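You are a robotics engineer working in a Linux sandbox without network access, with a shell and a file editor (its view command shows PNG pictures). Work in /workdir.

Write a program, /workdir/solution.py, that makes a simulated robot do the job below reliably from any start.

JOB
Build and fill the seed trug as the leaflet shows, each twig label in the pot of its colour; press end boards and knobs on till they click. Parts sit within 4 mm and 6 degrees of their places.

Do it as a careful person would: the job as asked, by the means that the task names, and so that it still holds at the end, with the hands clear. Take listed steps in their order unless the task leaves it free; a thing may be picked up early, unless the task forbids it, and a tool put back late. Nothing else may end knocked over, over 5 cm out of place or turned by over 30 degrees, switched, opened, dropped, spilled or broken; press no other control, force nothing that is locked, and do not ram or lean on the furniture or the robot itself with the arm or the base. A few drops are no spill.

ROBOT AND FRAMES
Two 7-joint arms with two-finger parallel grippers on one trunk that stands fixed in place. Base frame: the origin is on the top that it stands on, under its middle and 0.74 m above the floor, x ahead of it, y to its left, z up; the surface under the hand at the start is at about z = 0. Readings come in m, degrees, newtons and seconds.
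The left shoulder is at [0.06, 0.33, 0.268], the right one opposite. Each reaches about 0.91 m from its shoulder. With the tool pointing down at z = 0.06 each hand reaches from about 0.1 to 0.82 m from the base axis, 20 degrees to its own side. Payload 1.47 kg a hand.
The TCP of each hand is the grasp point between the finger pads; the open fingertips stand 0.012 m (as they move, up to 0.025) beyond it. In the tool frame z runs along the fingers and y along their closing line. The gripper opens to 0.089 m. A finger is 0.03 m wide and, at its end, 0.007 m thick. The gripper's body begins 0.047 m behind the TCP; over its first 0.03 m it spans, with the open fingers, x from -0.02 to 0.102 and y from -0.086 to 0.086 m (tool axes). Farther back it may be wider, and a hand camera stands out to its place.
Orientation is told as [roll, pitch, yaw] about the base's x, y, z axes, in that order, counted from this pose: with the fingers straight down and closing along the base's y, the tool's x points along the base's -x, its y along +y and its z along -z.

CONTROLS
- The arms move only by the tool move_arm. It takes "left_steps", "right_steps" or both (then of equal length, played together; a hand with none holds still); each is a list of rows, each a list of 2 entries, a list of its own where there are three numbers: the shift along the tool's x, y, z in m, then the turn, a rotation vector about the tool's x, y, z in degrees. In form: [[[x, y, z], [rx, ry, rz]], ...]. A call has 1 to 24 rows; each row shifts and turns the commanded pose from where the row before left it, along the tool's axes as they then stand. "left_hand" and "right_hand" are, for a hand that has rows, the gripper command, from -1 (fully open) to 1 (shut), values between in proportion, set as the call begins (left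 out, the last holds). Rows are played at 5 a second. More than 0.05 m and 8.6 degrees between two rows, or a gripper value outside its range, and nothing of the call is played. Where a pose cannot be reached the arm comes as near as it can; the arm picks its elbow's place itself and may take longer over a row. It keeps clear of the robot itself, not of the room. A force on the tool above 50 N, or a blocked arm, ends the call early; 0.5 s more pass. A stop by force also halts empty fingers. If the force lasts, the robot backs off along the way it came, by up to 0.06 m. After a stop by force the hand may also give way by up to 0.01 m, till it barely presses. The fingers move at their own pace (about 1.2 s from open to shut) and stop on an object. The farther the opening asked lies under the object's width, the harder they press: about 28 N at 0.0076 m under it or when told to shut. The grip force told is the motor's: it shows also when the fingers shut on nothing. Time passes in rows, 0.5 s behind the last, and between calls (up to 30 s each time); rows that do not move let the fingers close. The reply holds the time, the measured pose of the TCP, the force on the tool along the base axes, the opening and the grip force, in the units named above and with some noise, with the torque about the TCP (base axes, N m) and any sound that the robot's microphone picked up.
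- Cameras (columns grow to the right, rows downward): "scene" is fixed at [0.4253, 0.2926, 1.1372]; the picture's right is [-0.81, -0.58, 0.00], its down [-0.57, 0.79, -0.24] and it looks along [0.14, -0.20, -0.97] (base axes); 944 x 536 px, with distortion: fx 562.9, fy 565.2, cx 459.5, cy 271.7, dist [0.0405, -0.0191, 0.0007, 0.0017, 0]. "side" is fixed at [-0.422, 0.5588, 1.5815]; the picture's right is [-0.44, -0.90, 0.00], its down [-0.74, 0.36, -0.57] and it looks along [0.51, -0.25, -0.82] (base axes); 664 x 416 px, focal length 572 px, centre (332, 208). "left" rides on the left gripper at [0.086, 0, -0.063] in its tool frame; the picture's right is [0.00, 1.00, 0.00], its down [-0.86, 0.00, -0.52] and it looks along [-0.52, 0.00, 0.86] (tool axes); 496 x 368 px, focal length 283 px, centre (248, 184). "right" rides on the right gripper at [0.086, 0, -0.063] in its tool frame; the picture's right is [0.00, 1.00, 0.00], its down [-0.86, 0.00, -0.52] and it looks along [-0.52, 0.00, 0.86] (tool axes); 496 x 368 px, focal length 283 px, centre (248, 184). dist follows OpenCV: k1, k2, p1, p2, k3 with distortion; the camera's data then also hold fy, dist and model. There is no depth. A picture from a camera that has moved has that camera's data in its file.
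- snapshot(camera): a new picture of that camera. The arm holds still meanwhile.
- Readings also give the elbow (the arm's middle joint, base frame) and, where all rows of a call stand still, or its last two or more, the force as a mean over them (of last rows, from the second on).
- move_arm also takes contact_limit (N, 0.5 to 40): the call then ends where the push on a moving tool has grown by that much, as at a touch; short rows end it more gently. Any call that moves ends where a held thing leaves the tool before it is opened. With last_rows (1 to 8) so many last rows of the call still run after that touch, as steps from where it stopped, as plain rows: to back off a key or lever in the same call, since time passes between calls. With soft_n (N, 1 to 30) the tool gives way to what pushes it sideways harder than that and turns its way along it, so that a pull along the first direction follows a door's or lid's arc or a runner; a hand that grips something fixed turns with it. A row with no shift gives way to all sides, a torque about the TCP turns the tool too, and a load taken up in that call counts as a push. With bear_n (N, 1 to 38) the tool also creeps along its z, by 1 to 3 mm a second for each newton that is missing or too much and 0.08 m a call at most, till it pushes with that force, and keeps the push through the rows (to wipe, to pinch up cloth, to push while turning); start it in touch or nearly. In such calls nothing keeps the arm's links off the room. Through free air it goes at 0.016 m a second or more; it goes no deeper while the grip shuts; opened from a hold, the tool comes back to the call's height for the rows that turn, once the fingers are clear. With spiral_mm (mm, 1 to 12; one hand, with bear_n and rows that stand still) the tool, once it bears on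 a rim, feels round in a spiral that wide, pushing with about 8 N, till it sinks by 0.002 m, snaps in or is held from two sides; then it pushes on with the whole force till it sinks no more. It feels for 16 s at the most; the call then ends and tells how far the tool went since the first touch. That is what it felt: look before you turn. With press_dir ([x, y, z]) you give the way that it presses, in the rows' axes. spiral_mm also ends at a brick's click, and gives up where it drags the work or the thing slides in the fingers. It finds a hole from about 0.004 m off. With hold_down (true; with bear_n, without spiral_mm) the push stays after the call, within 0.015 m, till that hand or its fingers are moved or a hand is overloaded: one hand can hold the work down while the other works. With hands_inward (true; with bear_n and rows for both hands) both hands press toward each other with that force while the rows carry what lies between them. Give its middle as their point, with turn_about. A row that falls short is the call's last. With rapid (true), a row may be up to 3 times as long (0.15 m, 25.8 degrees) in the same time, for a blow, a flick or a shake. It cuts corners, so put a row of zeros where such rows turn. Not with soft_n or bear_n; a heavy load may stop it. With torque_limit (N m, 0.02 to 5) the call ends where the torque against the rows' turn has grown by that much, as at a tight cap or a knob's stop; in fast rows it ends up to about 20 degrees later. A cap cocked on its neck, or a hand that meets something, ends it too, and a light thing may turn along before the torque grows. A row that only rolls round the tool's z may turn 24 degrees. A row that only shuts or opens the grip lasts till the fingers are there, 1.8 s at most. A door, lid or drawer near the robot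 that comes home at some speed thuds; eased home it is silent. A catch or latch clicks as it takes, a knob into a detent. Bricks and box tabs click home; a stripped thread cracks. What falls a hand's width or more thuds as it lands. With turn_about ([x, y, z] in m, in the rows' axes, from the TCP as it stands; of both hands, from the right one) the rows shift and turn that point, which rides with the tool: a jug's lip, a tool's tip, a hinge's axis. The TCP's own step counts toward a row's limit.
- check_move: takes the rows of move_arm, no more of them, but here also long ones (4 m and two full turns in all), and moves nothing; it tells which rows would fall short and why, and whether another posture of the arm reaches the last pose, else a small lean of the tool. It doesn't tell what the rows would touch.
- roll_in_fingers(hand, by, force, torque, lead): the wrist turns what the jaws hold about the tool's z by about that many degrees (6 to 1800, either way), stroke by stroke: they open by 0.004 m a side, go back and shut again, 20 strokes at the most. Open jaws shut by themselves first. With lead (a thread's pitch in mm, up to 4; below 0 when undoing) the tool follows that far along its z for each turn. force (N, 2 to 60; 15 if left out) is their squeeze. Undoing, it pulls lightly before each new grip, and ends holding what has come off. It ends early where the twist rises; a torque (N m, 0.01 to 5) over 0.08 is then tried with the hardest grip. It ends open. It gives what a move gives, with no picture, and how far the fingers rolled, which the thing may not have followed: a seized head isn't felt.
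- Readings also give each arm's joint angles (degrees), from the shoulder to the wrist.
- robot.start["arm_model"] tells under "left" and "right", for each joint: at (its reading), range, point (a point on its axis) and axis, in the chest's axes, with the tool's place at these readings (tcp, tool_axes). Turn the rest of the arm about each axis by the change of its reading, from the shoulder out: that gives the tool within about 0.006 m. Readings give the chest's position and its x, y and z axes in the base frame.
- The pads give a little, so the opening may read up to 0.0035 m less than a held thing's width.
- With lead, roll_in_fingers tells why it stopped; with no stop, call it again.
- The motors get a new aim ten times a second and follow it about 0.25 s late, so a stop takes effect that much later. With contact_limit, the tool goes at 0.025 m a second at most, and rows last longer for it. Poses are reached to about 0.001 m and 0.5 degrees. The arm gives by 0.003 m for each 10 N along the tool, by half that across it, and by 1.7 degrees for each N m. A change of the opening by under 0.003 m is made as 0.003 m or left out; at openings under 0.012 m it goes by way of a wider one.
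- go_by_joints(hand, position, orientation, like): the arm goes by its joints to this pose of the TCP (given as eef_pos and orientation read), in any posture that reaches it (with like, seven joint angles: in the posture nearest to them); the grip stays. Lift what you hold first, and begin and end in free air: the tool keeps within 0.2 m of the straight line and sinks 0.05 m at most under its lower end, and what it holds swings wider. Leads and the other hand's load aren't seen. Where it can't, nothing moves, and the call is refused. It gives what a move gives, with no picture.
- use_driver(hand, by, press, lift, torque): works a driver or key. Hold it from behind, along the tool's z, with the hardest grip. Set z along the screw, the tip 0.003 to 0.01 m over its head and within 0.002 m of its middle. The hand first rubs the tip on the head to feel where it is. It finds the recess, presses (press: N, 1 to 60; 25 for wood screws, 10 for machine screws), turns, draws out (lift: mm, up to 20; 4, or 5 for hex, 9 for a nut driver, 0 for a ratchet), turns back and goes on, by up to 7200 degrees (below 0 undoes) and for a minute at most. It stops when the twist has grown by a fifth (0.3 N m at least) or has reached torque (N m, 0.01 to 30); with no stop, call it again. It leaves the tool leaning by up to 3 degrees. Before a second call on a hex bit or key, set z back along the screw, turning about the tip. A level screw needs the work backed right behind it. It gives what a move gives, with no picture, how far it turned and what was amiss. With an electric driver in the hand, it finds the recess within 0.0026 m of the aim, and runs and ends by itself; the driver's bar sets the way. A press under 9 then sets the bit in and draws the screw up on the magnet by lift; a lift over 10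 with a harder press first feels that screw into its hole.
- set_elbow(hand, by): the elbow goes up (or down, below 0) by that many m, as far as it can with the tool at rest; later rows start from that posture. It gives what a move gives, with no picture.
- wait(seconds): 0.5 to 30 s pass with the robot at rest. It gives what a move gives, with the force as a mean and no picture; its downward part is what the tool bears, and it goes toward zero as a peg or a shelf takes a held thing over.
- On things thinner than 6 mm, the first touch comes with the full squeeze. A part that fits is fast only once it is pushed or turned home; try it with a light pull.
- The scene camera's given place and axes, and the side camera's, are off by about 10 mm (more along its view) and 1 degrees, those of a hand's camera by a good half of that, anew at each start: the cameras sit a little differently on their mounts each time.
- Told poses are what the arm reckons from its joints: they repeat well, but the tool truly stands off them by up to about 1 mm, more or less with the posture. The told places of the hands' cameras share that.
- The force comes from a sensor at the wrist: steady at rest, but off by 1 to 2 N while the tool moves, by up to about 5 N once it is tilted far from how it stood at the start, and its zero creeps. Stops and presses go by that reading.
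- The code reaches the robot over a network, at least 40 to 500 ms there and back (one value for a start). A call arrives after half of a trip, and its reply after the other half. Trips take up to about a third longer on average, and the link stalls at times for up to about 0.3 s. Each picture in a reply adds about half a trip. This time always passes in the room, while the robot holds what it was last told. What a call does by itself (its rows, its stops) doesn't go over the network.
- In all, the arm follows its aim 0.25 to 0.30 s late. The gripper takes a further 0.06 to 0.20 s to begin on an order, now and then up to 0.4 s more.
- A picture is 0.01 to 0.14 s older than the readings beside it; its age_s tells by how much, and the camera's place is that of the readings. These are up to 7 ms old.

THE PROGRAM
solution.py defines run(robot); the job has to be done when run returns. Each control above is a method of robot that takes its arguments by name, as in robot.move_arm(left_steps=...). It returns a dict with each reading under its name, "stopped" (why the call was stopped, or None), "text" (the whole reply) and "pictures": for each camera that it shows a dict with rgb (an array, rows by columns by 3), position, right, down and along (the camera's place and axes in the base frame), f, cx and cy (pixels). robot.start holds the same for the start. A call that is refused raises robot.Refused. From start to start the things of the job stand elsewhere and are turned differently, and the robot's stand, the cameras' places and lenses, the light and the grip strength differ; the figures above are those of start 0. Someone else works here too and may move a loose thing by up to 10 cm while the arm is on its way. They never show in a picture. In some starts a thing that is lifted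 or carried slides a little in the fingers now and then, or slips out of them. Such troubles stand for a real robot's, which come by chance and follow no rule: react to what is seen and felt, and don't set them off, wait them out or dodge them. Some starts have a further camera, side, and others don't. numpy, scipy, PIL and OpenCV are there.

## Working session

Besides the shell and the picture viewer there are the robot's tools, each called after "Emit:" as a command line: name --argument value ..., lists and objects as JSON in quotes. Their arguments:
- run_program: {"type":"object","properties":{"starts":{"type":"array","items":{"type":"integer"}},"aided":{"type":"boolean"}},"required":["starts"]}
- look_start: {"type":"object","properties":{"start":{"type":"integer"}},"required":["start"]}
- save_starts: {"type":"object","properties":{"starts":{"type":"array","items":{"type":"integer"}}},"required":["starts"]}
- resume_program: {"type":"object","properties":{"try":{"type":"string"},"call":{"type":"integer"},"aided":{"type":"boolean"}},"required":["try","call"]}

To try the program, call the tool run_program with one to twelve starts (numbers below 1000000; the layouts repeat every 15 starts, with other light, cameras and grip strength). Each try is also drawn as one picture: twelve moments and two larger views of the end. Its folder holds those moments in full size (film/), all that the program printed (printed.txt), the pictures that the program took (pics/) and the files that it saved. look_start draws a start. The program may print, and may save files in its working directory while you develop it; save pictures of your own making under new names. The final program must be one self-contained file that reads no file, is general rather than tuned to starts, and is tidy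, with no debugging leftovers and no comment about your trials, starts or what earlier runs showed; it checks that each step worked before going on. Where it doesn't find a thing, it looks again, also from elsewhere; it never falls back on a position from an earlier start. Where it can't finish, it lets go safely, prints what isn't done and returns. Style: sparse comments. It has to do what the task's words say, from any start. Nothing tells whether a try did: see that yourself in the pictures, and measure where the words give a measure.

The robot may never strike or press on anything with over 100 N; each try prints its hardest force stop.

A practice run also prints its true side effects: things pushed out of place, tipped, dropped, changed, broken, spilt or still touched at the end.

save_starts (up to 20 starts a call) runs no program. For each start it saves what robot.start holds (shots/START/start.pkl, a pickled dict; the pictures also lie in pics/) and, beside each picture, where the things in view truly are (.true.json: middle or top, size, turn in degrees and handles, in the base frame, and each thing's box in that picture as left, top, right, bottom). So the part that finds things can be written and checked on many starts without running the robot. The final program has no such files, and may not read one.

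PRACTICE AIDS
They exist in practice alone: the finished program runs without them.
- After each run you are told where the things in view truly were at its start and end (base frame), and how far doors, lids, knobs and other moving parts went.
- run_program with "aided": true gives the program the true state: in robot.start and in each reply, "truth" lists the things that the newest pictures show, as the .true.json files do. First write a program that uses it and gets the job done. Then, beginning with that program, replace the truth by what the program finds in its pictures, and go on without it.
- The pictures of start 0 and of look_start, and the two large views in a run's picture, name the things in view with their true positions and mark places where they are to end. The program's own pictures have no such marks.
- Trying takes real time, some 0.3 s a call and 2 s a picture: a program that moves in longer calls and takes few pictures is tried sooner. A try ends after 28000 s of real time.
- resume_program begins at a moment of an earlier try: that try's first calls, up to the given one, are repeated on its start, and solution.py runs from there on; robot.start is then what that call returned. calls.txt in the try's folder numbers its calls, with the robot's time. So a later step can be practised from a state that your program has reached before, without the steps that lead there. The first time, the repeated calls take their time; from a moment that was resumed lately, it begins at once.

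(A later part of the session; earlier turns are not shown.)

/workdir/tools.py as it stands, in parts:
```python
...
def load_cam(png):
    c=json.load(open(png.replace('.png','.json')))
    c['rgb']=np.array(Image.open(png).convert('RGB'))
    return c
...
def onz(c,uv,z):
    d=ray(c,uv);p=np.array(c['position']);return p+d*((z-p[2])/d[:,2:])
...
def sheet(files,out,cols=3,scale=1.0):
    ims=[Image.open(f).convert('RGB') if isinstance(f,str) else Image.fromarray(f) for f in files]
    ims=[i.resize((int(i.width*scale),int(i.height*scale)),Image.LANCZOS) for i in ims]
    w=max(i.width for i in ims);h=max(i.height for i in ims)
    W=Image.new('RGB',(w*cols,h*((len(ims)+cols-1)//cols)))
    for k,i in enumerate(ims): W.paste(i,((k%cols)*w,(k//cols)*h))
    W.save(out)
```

View /workdir/v/a.png

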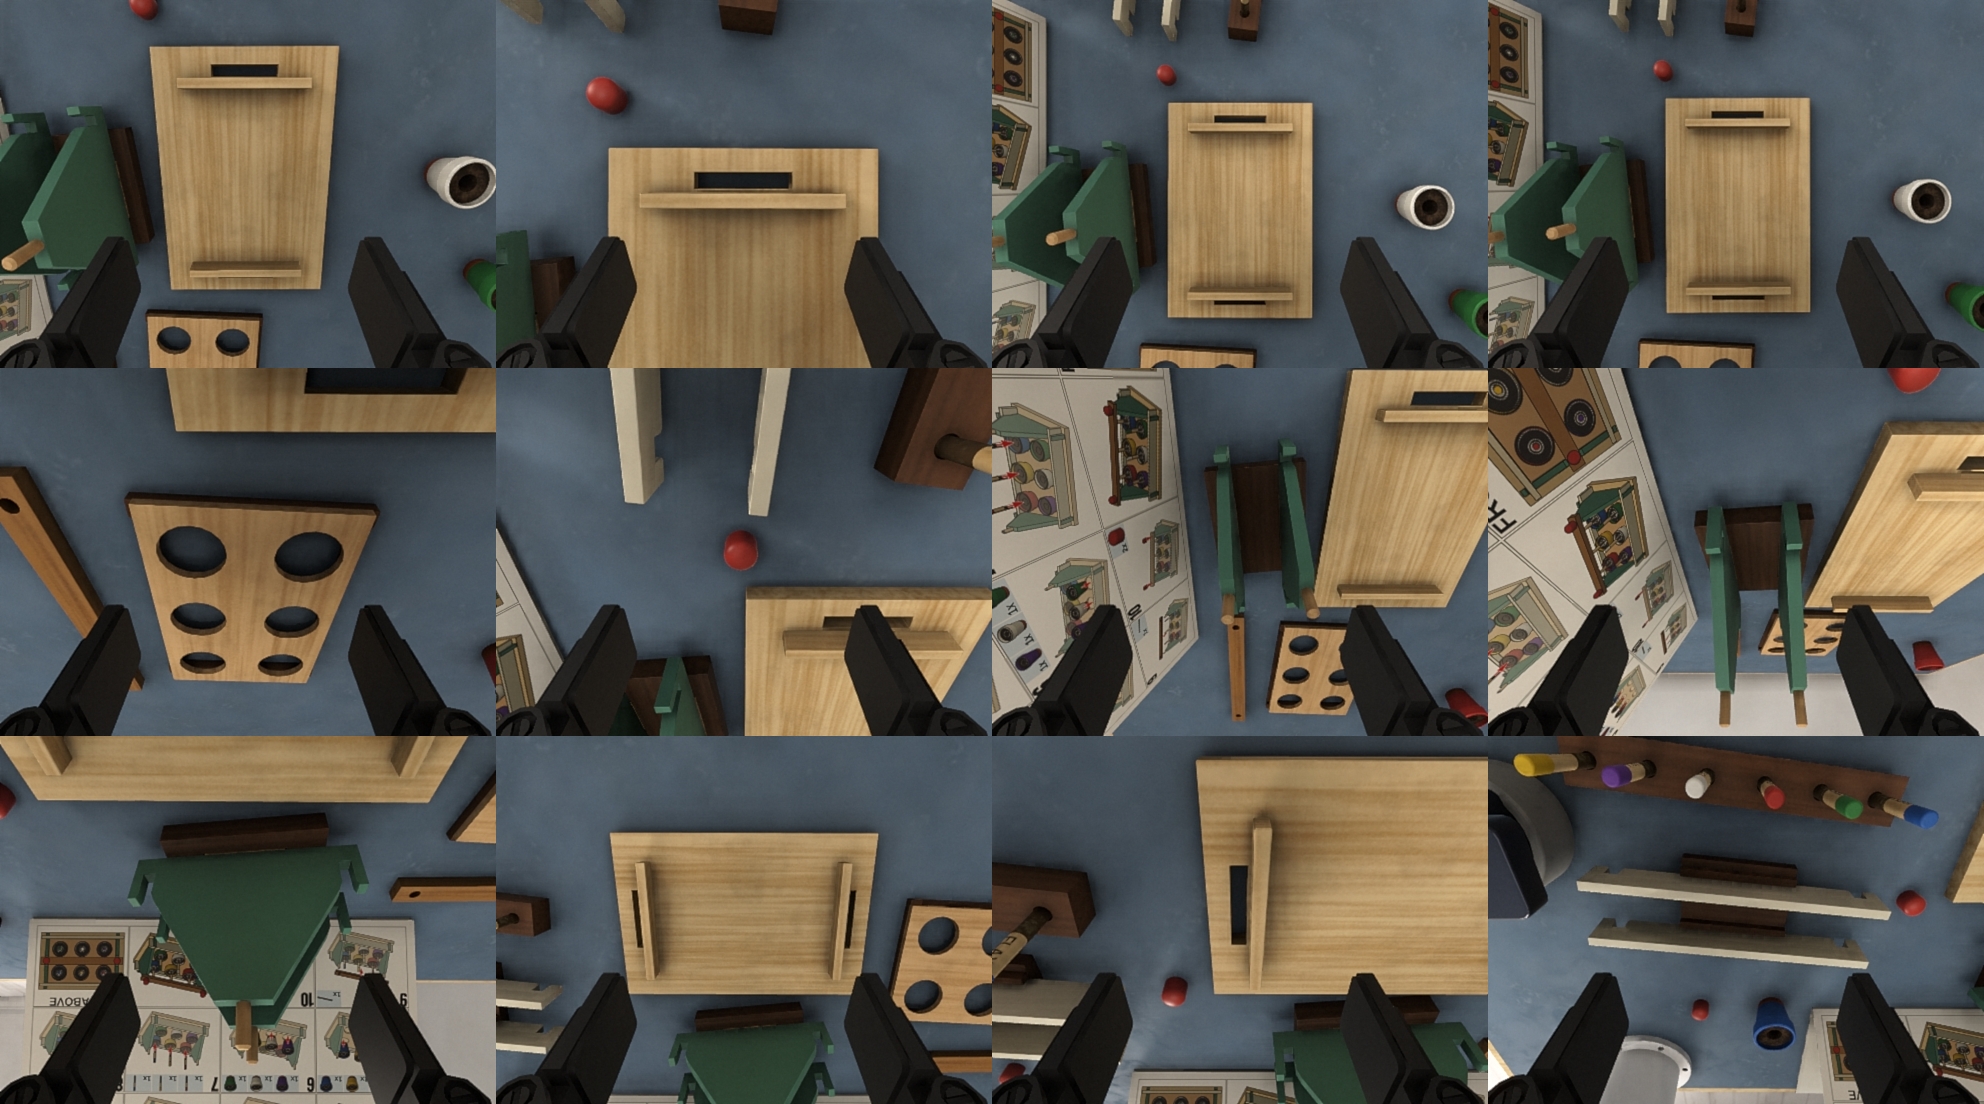

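View /workdir/v/b.png

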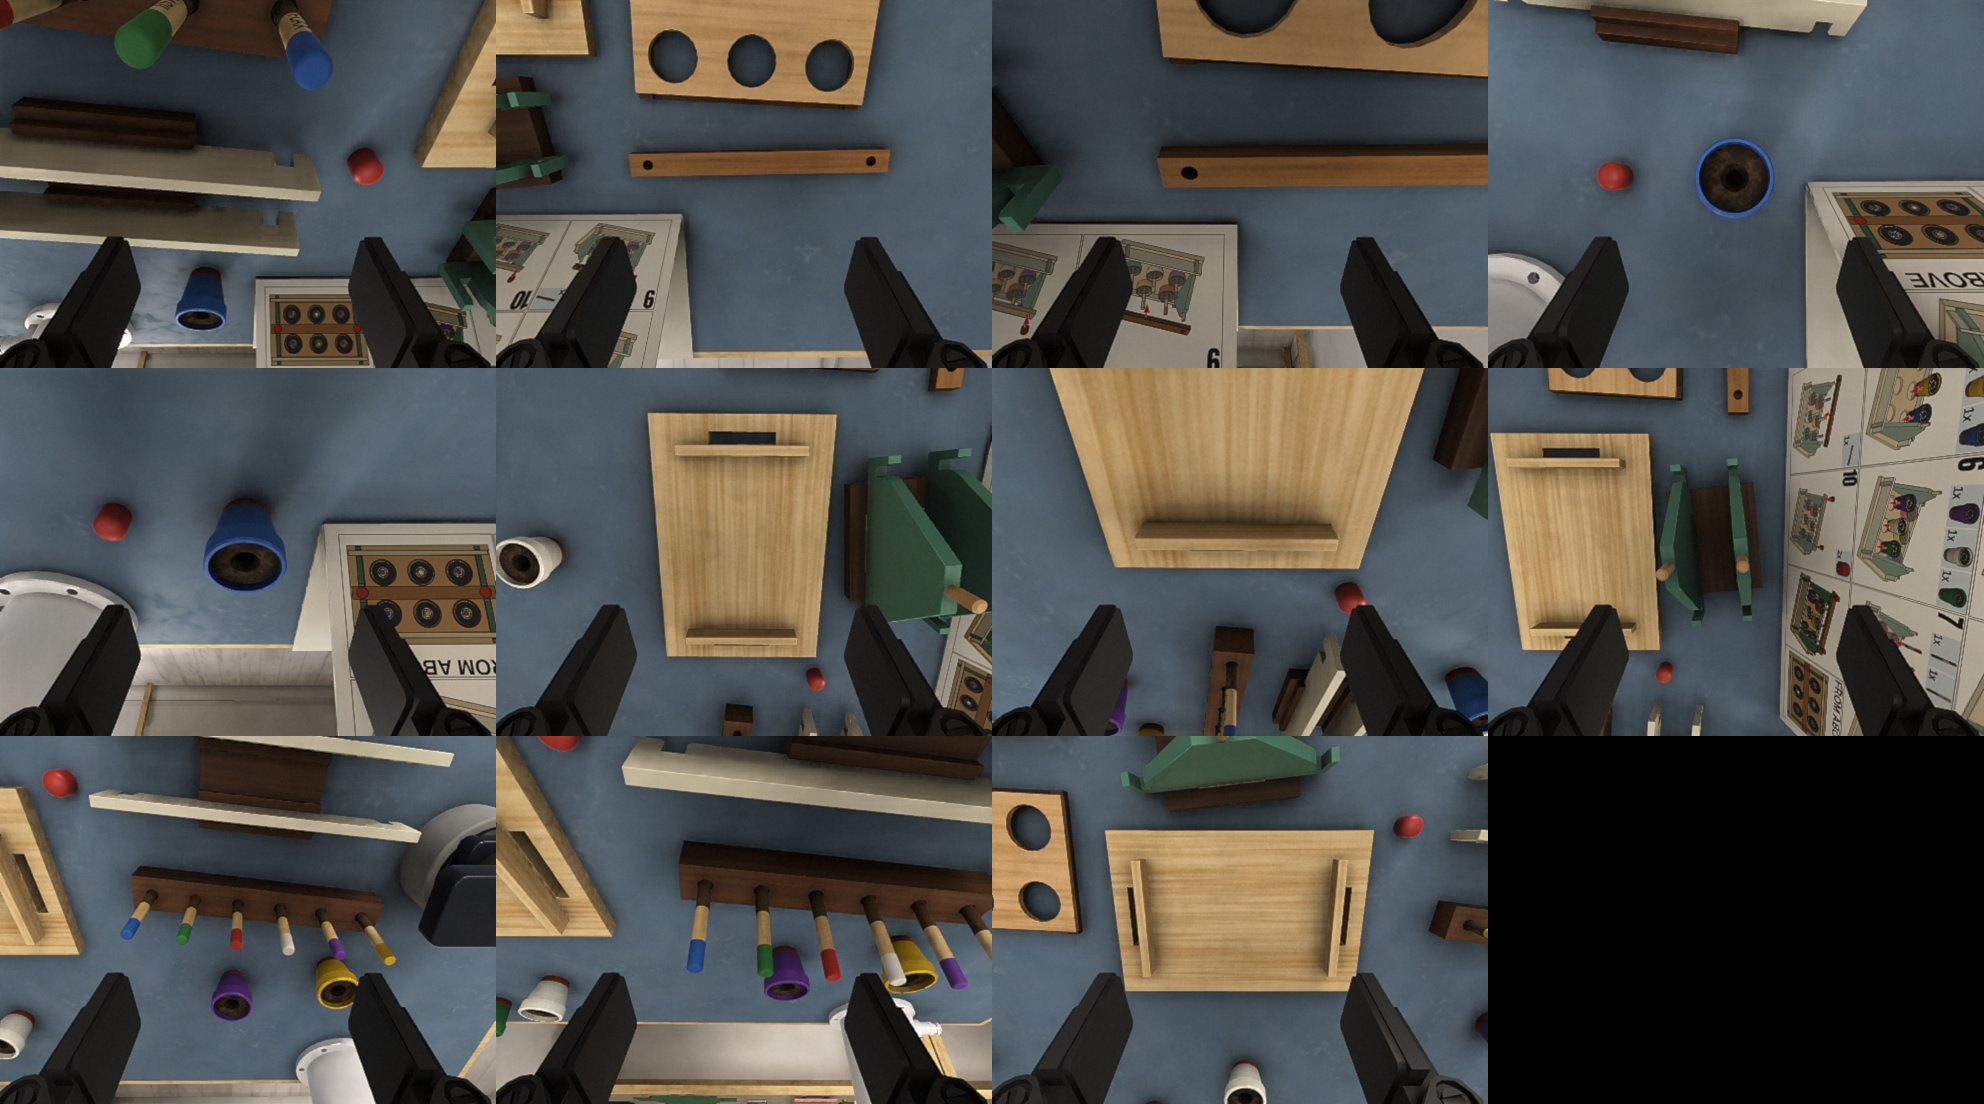

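```bash
cd /workdir; cat > fitlib.py <<'EOF'
import numpy as np, cv2
from scipy.spatial.transform import Rotation as Rot
from scipy.optimize import least_squares
from tools import *
def Rz(a):
    c,s=np.cos(np.radians(a)),np.sin(np.radians(a)); return np.array([[c,-s,0],[s,c,0],[0,0,1.]])
def campose(c,m):
    M=np.array([c['right'],c['down'],c['along']],float).T
    u,_,v=np.linalg.svd(M);M=u@v
    return np.array(c['position'])+M@np.array(m[:3])*1e-3, M@Rot.from_rotvec(m[3:6],degrees=True).as_matrix()
def proj(c,m,P):
    p,M=campose(c,m);Q=(P-p)@M
    f=c['f']*(1+(m[6]*1e-3 if len(m)>6 else 0))
    return np.c_[Q[:,0]/Q[:,2]*f+c['cx']-.5,Q[:,1]/Q[:,2]*f+c['cy']-.5],Q[:,2]
def fixed(c,m):
    p,M=campose(c,m);d=dict(c);d.update(position=p,right=M[:,0],down=M[:,1],along=M[:,2],cx=c['cx']-.5,cy=c['cy']-.5);return d
def prism(poly,lo,hi,axes=(0,1,2),n=12,closed=True,side=True):
    """edge samples (point,tangent) and the planes for occlusion"""
    poly=np.array(poly,float);P=[];T=[]
    def lift(q,h):
        o=np.zeros(3);o[axes[0]],o[axes[1]],o[axes[2]]=q[0],q[1],h;return o
    def seg(a,b,k):
        for t in (np.arange(k)+.5)/k*.8+.1: P.append(a+(b-a)*t);T.append((b-a)/np.linalg.norm(b-a))
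    for i in range(len(poly)):
        a,b=poly[i],poly[(i+1)%len(poly)]
        k=n[i] if hasattr(n,'__len__') else n
        for h in (lo,hi): seg(lift(a,h),lift(b,h),k)
        if side: seg(lift(a,lo),lift(a,hi),2)
    return np.array(P),np.array(T)
def rect(x0,x1,y0,y1): return [(x0,y0),(x1,y0),(x1,y1),(x0,y1)]
def circle(c,r,z,n=32):
    a=np.arange(n)*2*np.pi/n
    return np.c_[c[0]+r*np.cos(a),c[1]+r*np.sin(a),np.full(n,z)],np.c_[-np.sin(a),np.cos(a),np.zeros(n)]
def hull(poly,lo,hi,axes=(0,1,2)):
    from scipy.spatial import ConvexHull
    V=np.zeros((2*len(poly),3));V[:,axes[0]]=list(np.array(poly)[:,0])*2;V[:,axes[1]]=list(np.array(poly)[:,1])*2;V[:,axes[2]]=[lo]*len(poly)+[hi]*len(poly)
    return np.unique(np.round(ConvexHull(V).equations,7),axis=0)
def hidden(P,eye,hulls,eps=1e-4):
    out=np.zeros(len(P),bool);D=eye-P
    for H in hulls:
        a=P@H[:,:3].T+H[:,3]+eps;b=D@H[:,:3].T
        with np.errstate(all='ignore'): t=-a/b
        t0=np.max(np.where(b<0,t,0),1).clip(0);t1=np.min(np.where(b>0,t,1),1)
        out|=(t0<t1)&~np.any((b==0)&(a>0),1)
    return out
def search(img,uv,nrm,L):
    s=np.arange(-L-1,L+1.01,.5);tg=np.c_[-nrm[:,1],nrm[:,0]]
    prof=0
    for k in (-1.5,-.5,.5,1.5):
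        X=(uv[:,None]+tg[:,None]*k+nrm[:,None]*s[None,:,None]).astype(np.float32)
        prof=prof+cv2.remap(img,X[...,0],X[...,1],cv2.INTER_CUBIC,borderMode=cv2.BORDER_REPLICATE)/4
    g=np.linalg.norm(prof[:,2:]-prof[:,:-2],axis=2);s=s[1:-1]
    pk=(g[:,1:-1]>=g[:,2:])&(g[:,1:-1]>g[:,:-2])
    sc=g[:,1:-1]*pk*np.exp(-.5*(s[1:-1]/(.7*L))**2)
    i=sc.argmax(1)+1;r=np.arange(len(i));a,b,c=g[r,i-1],g[r,i],g[r,i+1]
    return s[i]+.25*(a-c)/(a-2*b+c-1e-9),b*(sc.max(1)>0)
def fingermask(c):
    m=np.zeros(c['rgb'].shape[:2],np.uint8)
    cv2.fillPoly(m,[np.array([(104,232),(130,232),(146,285),(116,368),(0,368),(0,325),(35,325)]),np.array([(358,232),(386,232),(455,325),(496,325),(496,368),(378,368),(343,285)])],1);return m
def fit(cams,model,par,free,m,Ls=(8,5,3,2,1.5),fitm=False,thr=10,verbose=True):
    """model(par)->P,T,hulls(local),R,t"""
    par=dict(par);m=np.array(m,float)
    for L in Ls:
        P,T,H,R,t=model(par);obs=[]
        for c in cams:
            W=P@R.T+t;uv,z=proj(c,m,W);uv2,_=proj(c,m,W+T@R.T*1e-3);d=uv2-uv;ln=np.linalg.norm(d,axis=1);d/=ln[:,None]+1e-9
            ok=(z>.03)&(uv[:,0]>4)&(uv[:,0]<491)&(uv[:,1]>4)&(uv[:,1]<363)&(ln*z/c['f']>3e-4)
            ok&=~hidden(P,(campose(c,m)[0]-t)@R,H)
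            i=np.where(ok)[0];i=i[c.get('mask',fingermask(c))[uv[i,1].astype(int),uv[i,0].astype(int)]==0]
            if len(i)<3: continue
            n=np.c_[-d[i,1],d[i,0]];s,g=search(c['rgb'].astype(np.float32),uv[i],n,L);k=g>thr
            obs.append((c,i[k],uv[i][k]+n[k]*s[k,None],n[k],np.minimum(g[k]/40,1)))
        def res(x):
            q=dict(par);q.update(zip(free,x));mm=x[len(free):] if fitm else m
            P,T,H,R,t=model(q);W=P@R.T+t
            return np.concatenate([((proj(c,mm,W[i])[0]-u)*n).sum(1)*w for c,i,u,n,w in obs]+[(x[:len(free)]-x0[:len(free)])*0.02])
        x0=np.array([par[k] for k in free]+(list(m) if fitm else []),float)
        r=least_squares(res,x0,loss='cauchy',f_scale=max(.25,L/6),diff_step=None,max_nfev=15)
        par.update(zip(free,r.x))
        if fitm: m=r.x[len(free):]
    if verbose:
        sd=np.sqrt(np.diag(np.linalg.pinv(r.jac.T@r.jac)))*.3
        print(' '.join(f'{k}={par[k]:.2f}±{s:.2f}' for k,s in zip(free,sd)),'| m',np.round(m,2),np.round(sd[len(free):],2),'n',len(r.fun),'med',round(np.median(abs(r.fun)),3))
    return par,m
def draw(c,m,models,S=3,crop=None):
    im=cv2.resize(c['rgb'],None,fx=S,fy=S,interpolation=cv2.INTER_CUBIC)
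    for P,T,H,R,t in models:
        uv,z=proj(c,m,P@R.T+t);ok=(z>.03)&~hidden(P,(campose(c,m)[0]-t)@R,H)&(abs(uv).max(1)<2000)
        for u in (uv[ok]+.5)*S-.5: cv2.circle(im,(int(round(u[0])),int(round(u[1]))),1,(255,0,255),-1)
    if crop: im=im[crop[1]*S:crop[3]*S,crop[0]*S:crop[2]*S]
    return im
def pack(edges,hulls,q,z=0):
    P=np.vstack([e[0] for e in edges])*1e-3;T=np.vstack([e[1] for e in edges])
    return P,T,[h*[1,1,1,1e-3] for h in hulls],Rz(q['yaw'])@Rot.from_euler('xy',[q.get('rx',0),q.get('ry',0)],degrees=True).as_matrix(),np.array([q['x'],q['y'],q.get('z',0)])*1e-3
EOF
cat > m_floor.py <<'EOF'
from fitlib import *
def floor(q):
    a,b,t=q['a'],q['b'],q['t'];E=[prism(rect(-a,a,-b,b),0,t,n=24)];H=[]
    H.append(hull(rect(-q['s0'],q['s0'],-b,b),0,t))
    for s in (-1,1):
        E.append(prism(rect(s*q['l0'],s*q['l1'],-q['lw'],q['lw']),t,q['h'],n=[2,14,2,14]));H.append(hull(rect(s*q['l0'],s*q['l1'],-q['lw'],q['lw']),t,q['h']))
        E.append(prism(rect(s*q['s0'],s*q['s1'],-q['sw'],q['sw']),0,t,n=[3,10,3,10]))
        H+=[hull(rect(s*q['s1'],s*a,-b,b),0,t),hull(rect(-a,a,s*q['sw'],s*b),0,t)]
    return pack(E,H,q)
if __name__=='__main__':
    C=[load_cam(f) for f in sorted(glob.glob('runs/005_start0/pics/*right.png'))[1:]]
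    print(onz(C[1],[(198,172),(296,188)],0.012)-[.509,.02,0]);print(onz(C[1],[(144,193),(350,208)],0.032)-[.509,.02,0]);print(onz(C[1],[(113,149),(381,149)],0.012)-[.509,.02,0])
    q=dict(x=509,y=20,yaw=0,z=0,a=125,b=84,t=12,h=32,l0=90,l1=98,lw=57,s0=100,s1=111,sw=30)
    cams=[C[i] for i in (0,1,2,7,9,10,17,18,19,22)]
    def top(q):
        P,T=prism(rect(-125,125,-84,84),12,12,n=24,side=False);return pack([(P,T)],[],q)
    q,m=fit(cams,top,q,['x','y','yaw'],[0]*6,Ls=(16,12,8,4),fitm=True)
    q,m=fit(cams,floor,q,['l0','l1','lw','s0','s1','sw'],m,Ls=(4,3))
    q,m=fit(cams,floor,q,[k for k in q],m,Ls=(3,2,1.5),fitm=True)
    q2,m2=fit(cams,floor,q,[k for k in q],list(m)+[0],Ls=(2,1.5),fitm=True)
    pickle.dump((q,m),open('v/cal005.pkl','wb'))
    sheet([draw(C[1],m,[floor(q)],4,(100,130,400,230)),draw(C[10],m,[floor(q)],4,(180,10,480,230))],'v/a.png',1)
EOF
time python3 m_floor.py
```

```text
[[-0.11280371 -0.03069428  0.012     ]
 [-0.10304994  0.02823053  0.012     ]]
[[-0.10084854 -0.05585556  0.032     ]
 [-0.09264656  0.05348516  0.032     ]]
[[-0.12675369 -0.08180267  0.012     ]
 [-0.12639502  0.07940882  0.012     ]]
x=508.65±0.01 y=20.04±0.01 yaw=-0.15±0.01 | m [ 1.7   2.74 -5.81  0.17 -0.07 -0.15] [0.04 0.06 0.03 0.01 0.01 0.01] n 1469 med 0.16
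l0=88.82±0.04 l1=96.90±0.04 lw=57.30±0.05 s0=99.73±0.05 s1=110.29±0.03 sw=30.48±0.05 | m [ 1.7   2.74 -5.81  0.17 -0.07 -0.15] [] n 1966 med 0.343
x=508.78±0.02 y=20.01±0.02 yaw=-0.17±0.02 z=0.13±0.19 a=125.14±0.04 b=84.00±0.03 t=13.58±0.18 h=31.29±0.18 l0=89.25±0.03 l1=97.50±0.04 lw=57.73±0.05 s0=99.80±0.05 s1=110.29±0.04 sw=30.47±0.05 | m [ 1.53  2.79 -7.73  0.11 -0.04 -0.09] [0.07 0.06 0.07 0.01 0.01 0.02] n 1973 med 0.137
x=508.77±0.02 y=20.01±0.02 yaw=-0.18±0.02 z=0.02±0.19 a=125.14±0.04 b=84.01±0.03 t=13.66±0.19 h=31.39±0.19 l0=89.23±0.03 l1=97.49±0.04 lw=57.73±0.05 s0=99.79±0.05 s1=110.28±0.04 sw=30.48±0.05 | m [ 1.56  2.78 -8.01  0.1  -0.05 -0.09  1.24] [0.06 0.06 0.15 0.01 0.01 0.01 0.57] n 1972 med 0.139
real	0m6.065s
user	0m9.127s
sys	0m0.255s
```

View /workdir/v/a.png

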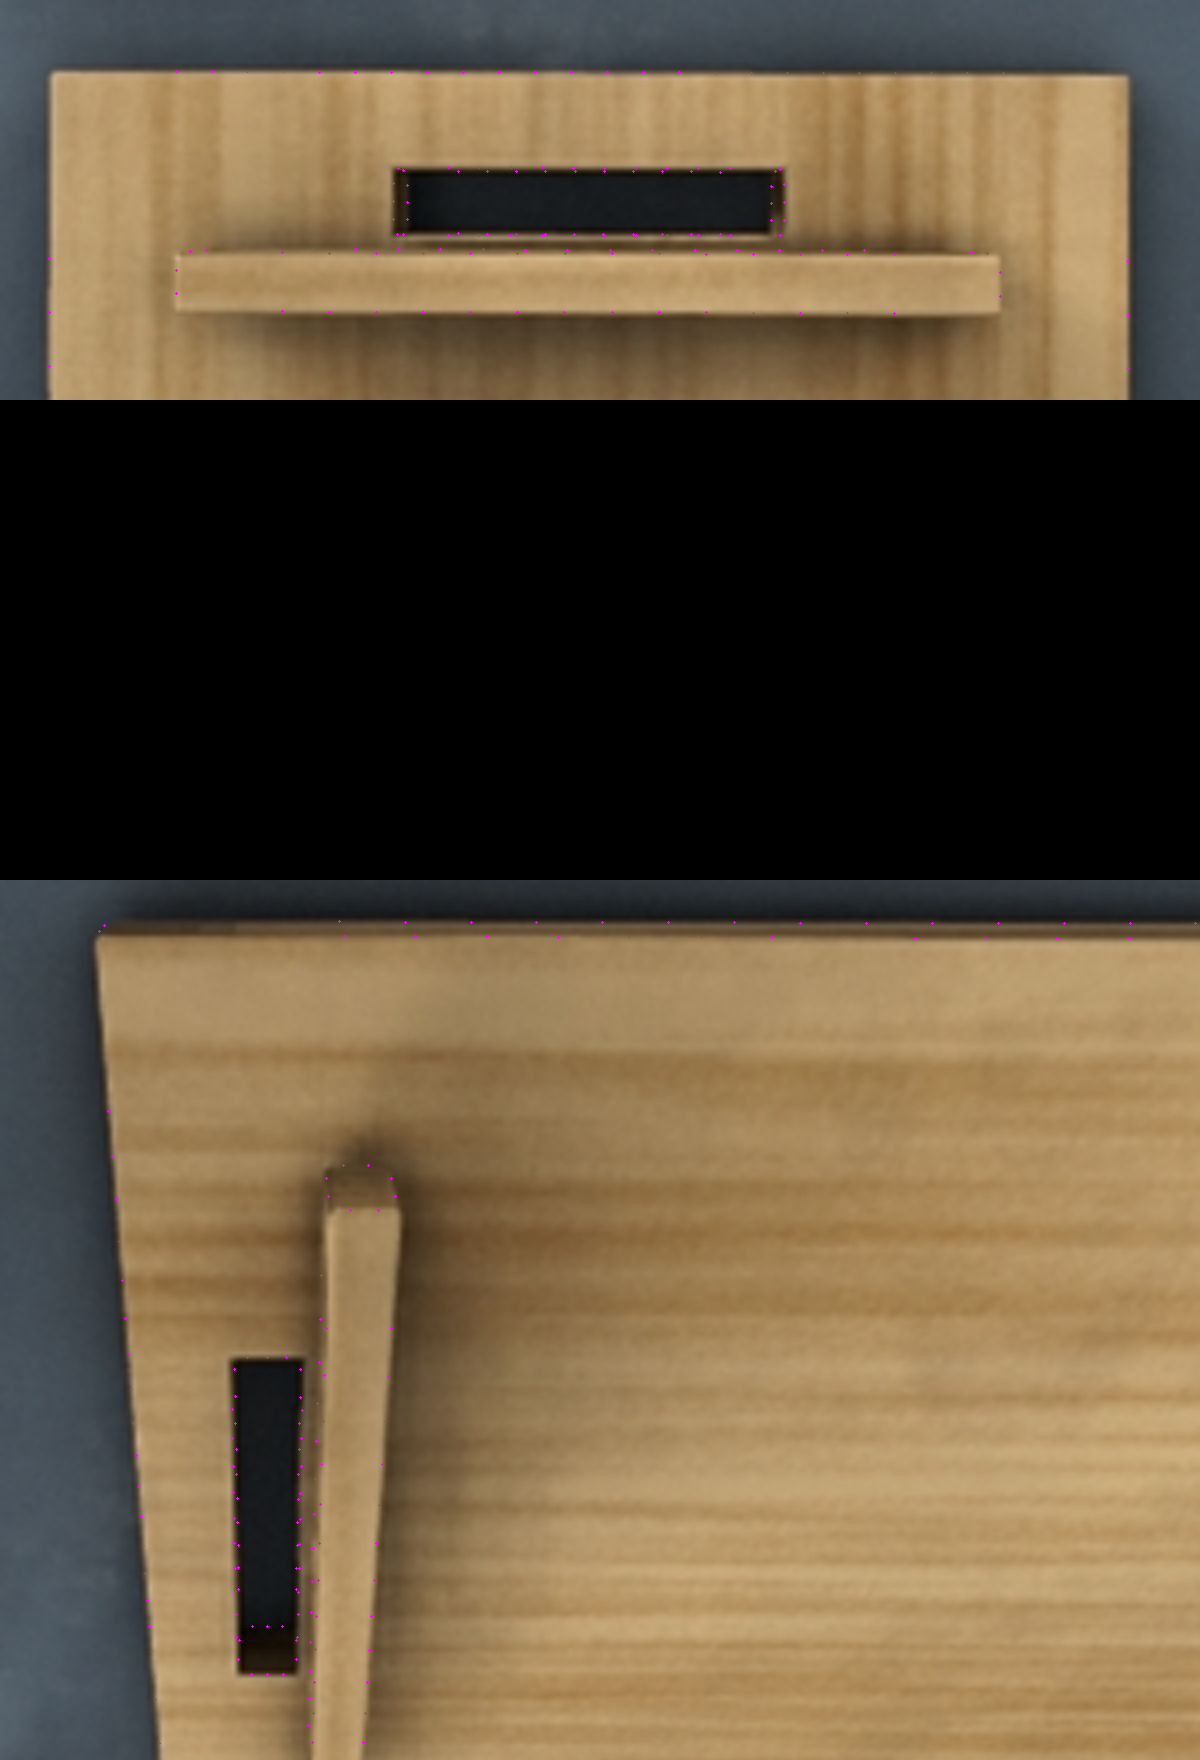

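```bash
cd /workdir; cat >> tools.py <<'EOF'
def zoom(c,crop,S=4,gamma=0.6,grid=20):
    im=c['rgb'] if isinstance(c,dict) else c
    im=(255*(im/255.)**gamma).astype(np.uint8)
    x0,y0,x1,y1=crop
    im=cv2.resize(im[y0:y1,x0:x1],None,fx=S,fy=S,interpolation=cv2.INTER_CUBIC)
    if grid:
        for x in range(-(-x0//grid)*grid,x1,grid):
            X=int((x-x0+.5)*S);cv2.line(im,(X,0),(X,8),(255,255,0),1);cv2.putText(im,str(x),(X-12,20),0,.4,(255,255,0),1)
        for y in range(-(-y0//grid)*grid,y1,grid):
            Y=int((y-y0+.5)*S);cv2.line(im,(0,Y),(8,Y),(255,255,0),1);cv2.putText(im,str(y),(10,Y+4),0,.4,(255,255,0),1)
    return im
EOF
python3 -c "
from fitlib import *
C=[load_cam(f) for f in sorted(glob.glob('runs/005_start0/pics/*right.png'))[1:]]
sheet([zoom(C[8],(110,70,390,335),4)],'v/a.png',1)
"
```

```text
(no output)
```

View /workdir/v/a.png

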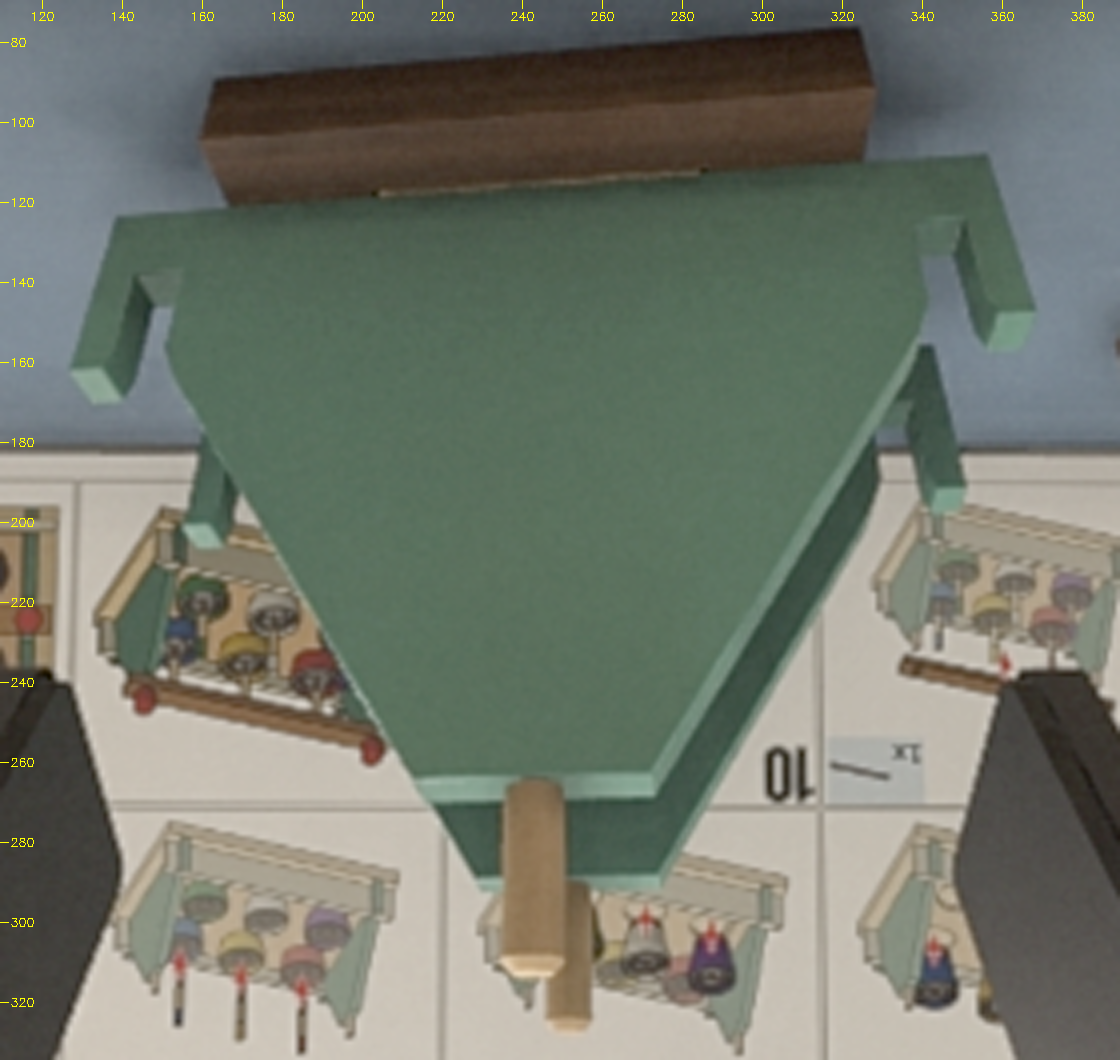

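```bash
cd /workdir; cat > m_end.py <<'EOF'
from fitlib import *
C=[load_cam(f) for f in sorted(glob.glob('runs/005_start0/pics/*right.png'))[1:]]
qf,m=pickle.load(open('v/cal005.pkl','rb'))
F=[fixed(c,m) for c in C]
np.set_printoptions(precision=4,suppress=True)
z=lambda X,Y:(110+X/4-.5,70+Y/4-.5)
if __name__=='__main__':
    a=tri([(F[8],z(533,965)),(F[6],(1311-992,614-368)),(F[19],(1663-1488,573-368)),(F[0],(10,264))]);print(a)
    b=tri([(F[8],z(570,1025)),(F[6],(1227-992,621-368)),(F[19],(1742-1488,566-368))]);print(b)
    print(onz(F[8],[z(215,80),z(860,30)],0))
    r=onz(F[8],[z(215,80),z(860,30)],0);u=r[1]-r[0];u/=np.linalg.norm(u);n=np.cross([0,0,1],u);print(np.degrees(np.arctan2(u[1],u[0])))
    for pt in [(117,217),(988,155),(72,370),(105,366),(135,277),(185,270),(165,350),(413,775),(652,770),(925,305),(916,222),(962,218),(990,313),(1035,310),(378,191),(706,169)]:
        d=ray(F[8],z(*pt))[0];p=F[8]['position'];t=((a+n*.005-p)@n)/(d@n);P=p+d*t;print(pt,round((P-a)@u*1e3,1),round(P[2]*1e3,1))
EOF
python3 m_end.py
```

```text
[ 0.5163 -0.1086  0.1512]
[ 0.5214 -0.1615  0.152 ]
[[ 0.454  -0.0938  0.    ]
 [ 0.5731 -0.0823  0.    ]]
5.493051933755188
(117, 217) -82.3 18.1
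(988, 155) 81.5 17.5
(72, 370) -82.0 55.6
(105, 366) -76.2 55.1
(135, 277) -75.2 34.3
(185, 270) -65.9 33.3
(165, 350) -66.0 52.3
(413, 775) -16.5 128.9
(652, 770) 15.4 129.1
(925, 305) 64.1 52.1
(916, 222) 66.0 33.1
(962, 218) 73.9 32.8
(990, 313) 74.1 54.7
(1035, 310) 81.3 54.6
(378, 191) -31.3 15.9
(706, 169) 30.7 16.1
```

```bash
cd /workdir; cat > m_end2.py <<'EOF'
from m_end import *
def end(q):
    w,b,h1,h2,h3,H,n0,n1,tp,t=[q[k] for k in 'w b h1 h2 h3 H n0 n1 tp t'.split()]
    half=[(w,b),(w,h2),(n1,h2),(n1,h1),(n0,h1),(n0,h3),(tp,H)]
    poly=half+[(-x,z) for x,z in half[::-1]]
    ax=(0,2,1)
    E=[prism(poly,-t,t,ax,n=[6,2,4,2,4,14,5,14,4,2,4,2,6,16]),circle((0,0),q['r'],q['D'],16)]
    Hs=[hull([(n0,b),(n0,h3),(tp,H),(-tp,H),(-n0,h3),(-n0,b)],-t,t,ax),hull(rect(-w,w,b,h1),-t,t,ax),hull(rect(n1,w,b,h2),-t,t,ax),hull(rect(-w,-n1,b,h2),-t,t,ax),hull(rect(-3.5,3.5,-3.5,3.5),H,q['D']-1)]
    return pack(E,Hs,q)
q=dict(x=516.3,y=-108.6,yaw=5.5,rx=0,ry=0,w=82,b=18,h1=33.5,h2=55,h3=52,H=129,n0=65.5,n1=75,tp=16,t=5,r=3.2,D=152)
cams=[C[i] for i in (0,1,2,6,7,8,9,17,19,22)]
q,_=fit(cams,end,q,['x','y','yaw','rx'],m,Ls=(4,3,2),thr=5)
q,_=fit(cams,end,q,[k for k in q if k!='ry'],m,Ls=(2,2,1.5),thr=5)
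q2=dict(q,x=521.4,y=-161.5)
q2,_=fit([C[i] for i in (6,7,19)],end,q2,['x','y','yaw','rx'],m,Ls=(4,3,2),thr=5)
for c in C: c['rgb']=(255*(c['rgb']/255.)**.6).astype(np.uint8)
sheet([draw(C[8],m,[end(q)],3,(110,70,390,335)),draw(C[19],m,[end(q),end(q2)],3,(100,40,380,305))],'v/a.png',2)
sheet([zoom(C[12],(180,80,400,260),4),zoom(C[13],(120,60,400,200),3),zoom(C[16],(80,110,320,240),4),zoom(C[21],(160,90,400,270),4)],'v/b.png',2)
EOF
python3 m_end2.py
```

```text
x=515.66±0.03 y=-107.98±0.06 yaw=5.70±0.03 rx=0.17±0.03 | m [ 1.53  2.79 -7.73  0.11 -0.04 -0.09] [] n 1130 med 0.301
x=515.75±0.02 y=-108.09±0.06 yaw=5.73±0.02 rx=-0.07±0.03 w=81.86±0.06 b=17.72±0.21 h1=33.13±0.25 h2=55.65±0.11 h3=54.03±0.18 H=129.62±0.07 n0=65.57±0.09 n1=74.84±0.09 tp=16.04±0.07 t=4.96±0.02 r=4.07±0.03 D=151.33±0.04 | m [ 1.53  2.79 -7.73  0.11 -0.04 -0.09] [] n 1154 med 0.135
x=520.99±0.06 y=-161.65±0.08 yaw=5.80±0.04 rx=0.03±0.04 | m [ 1.53  2.79 -7.73  0.11 -0.04 -0.09] [] n 328 med 0.18
```

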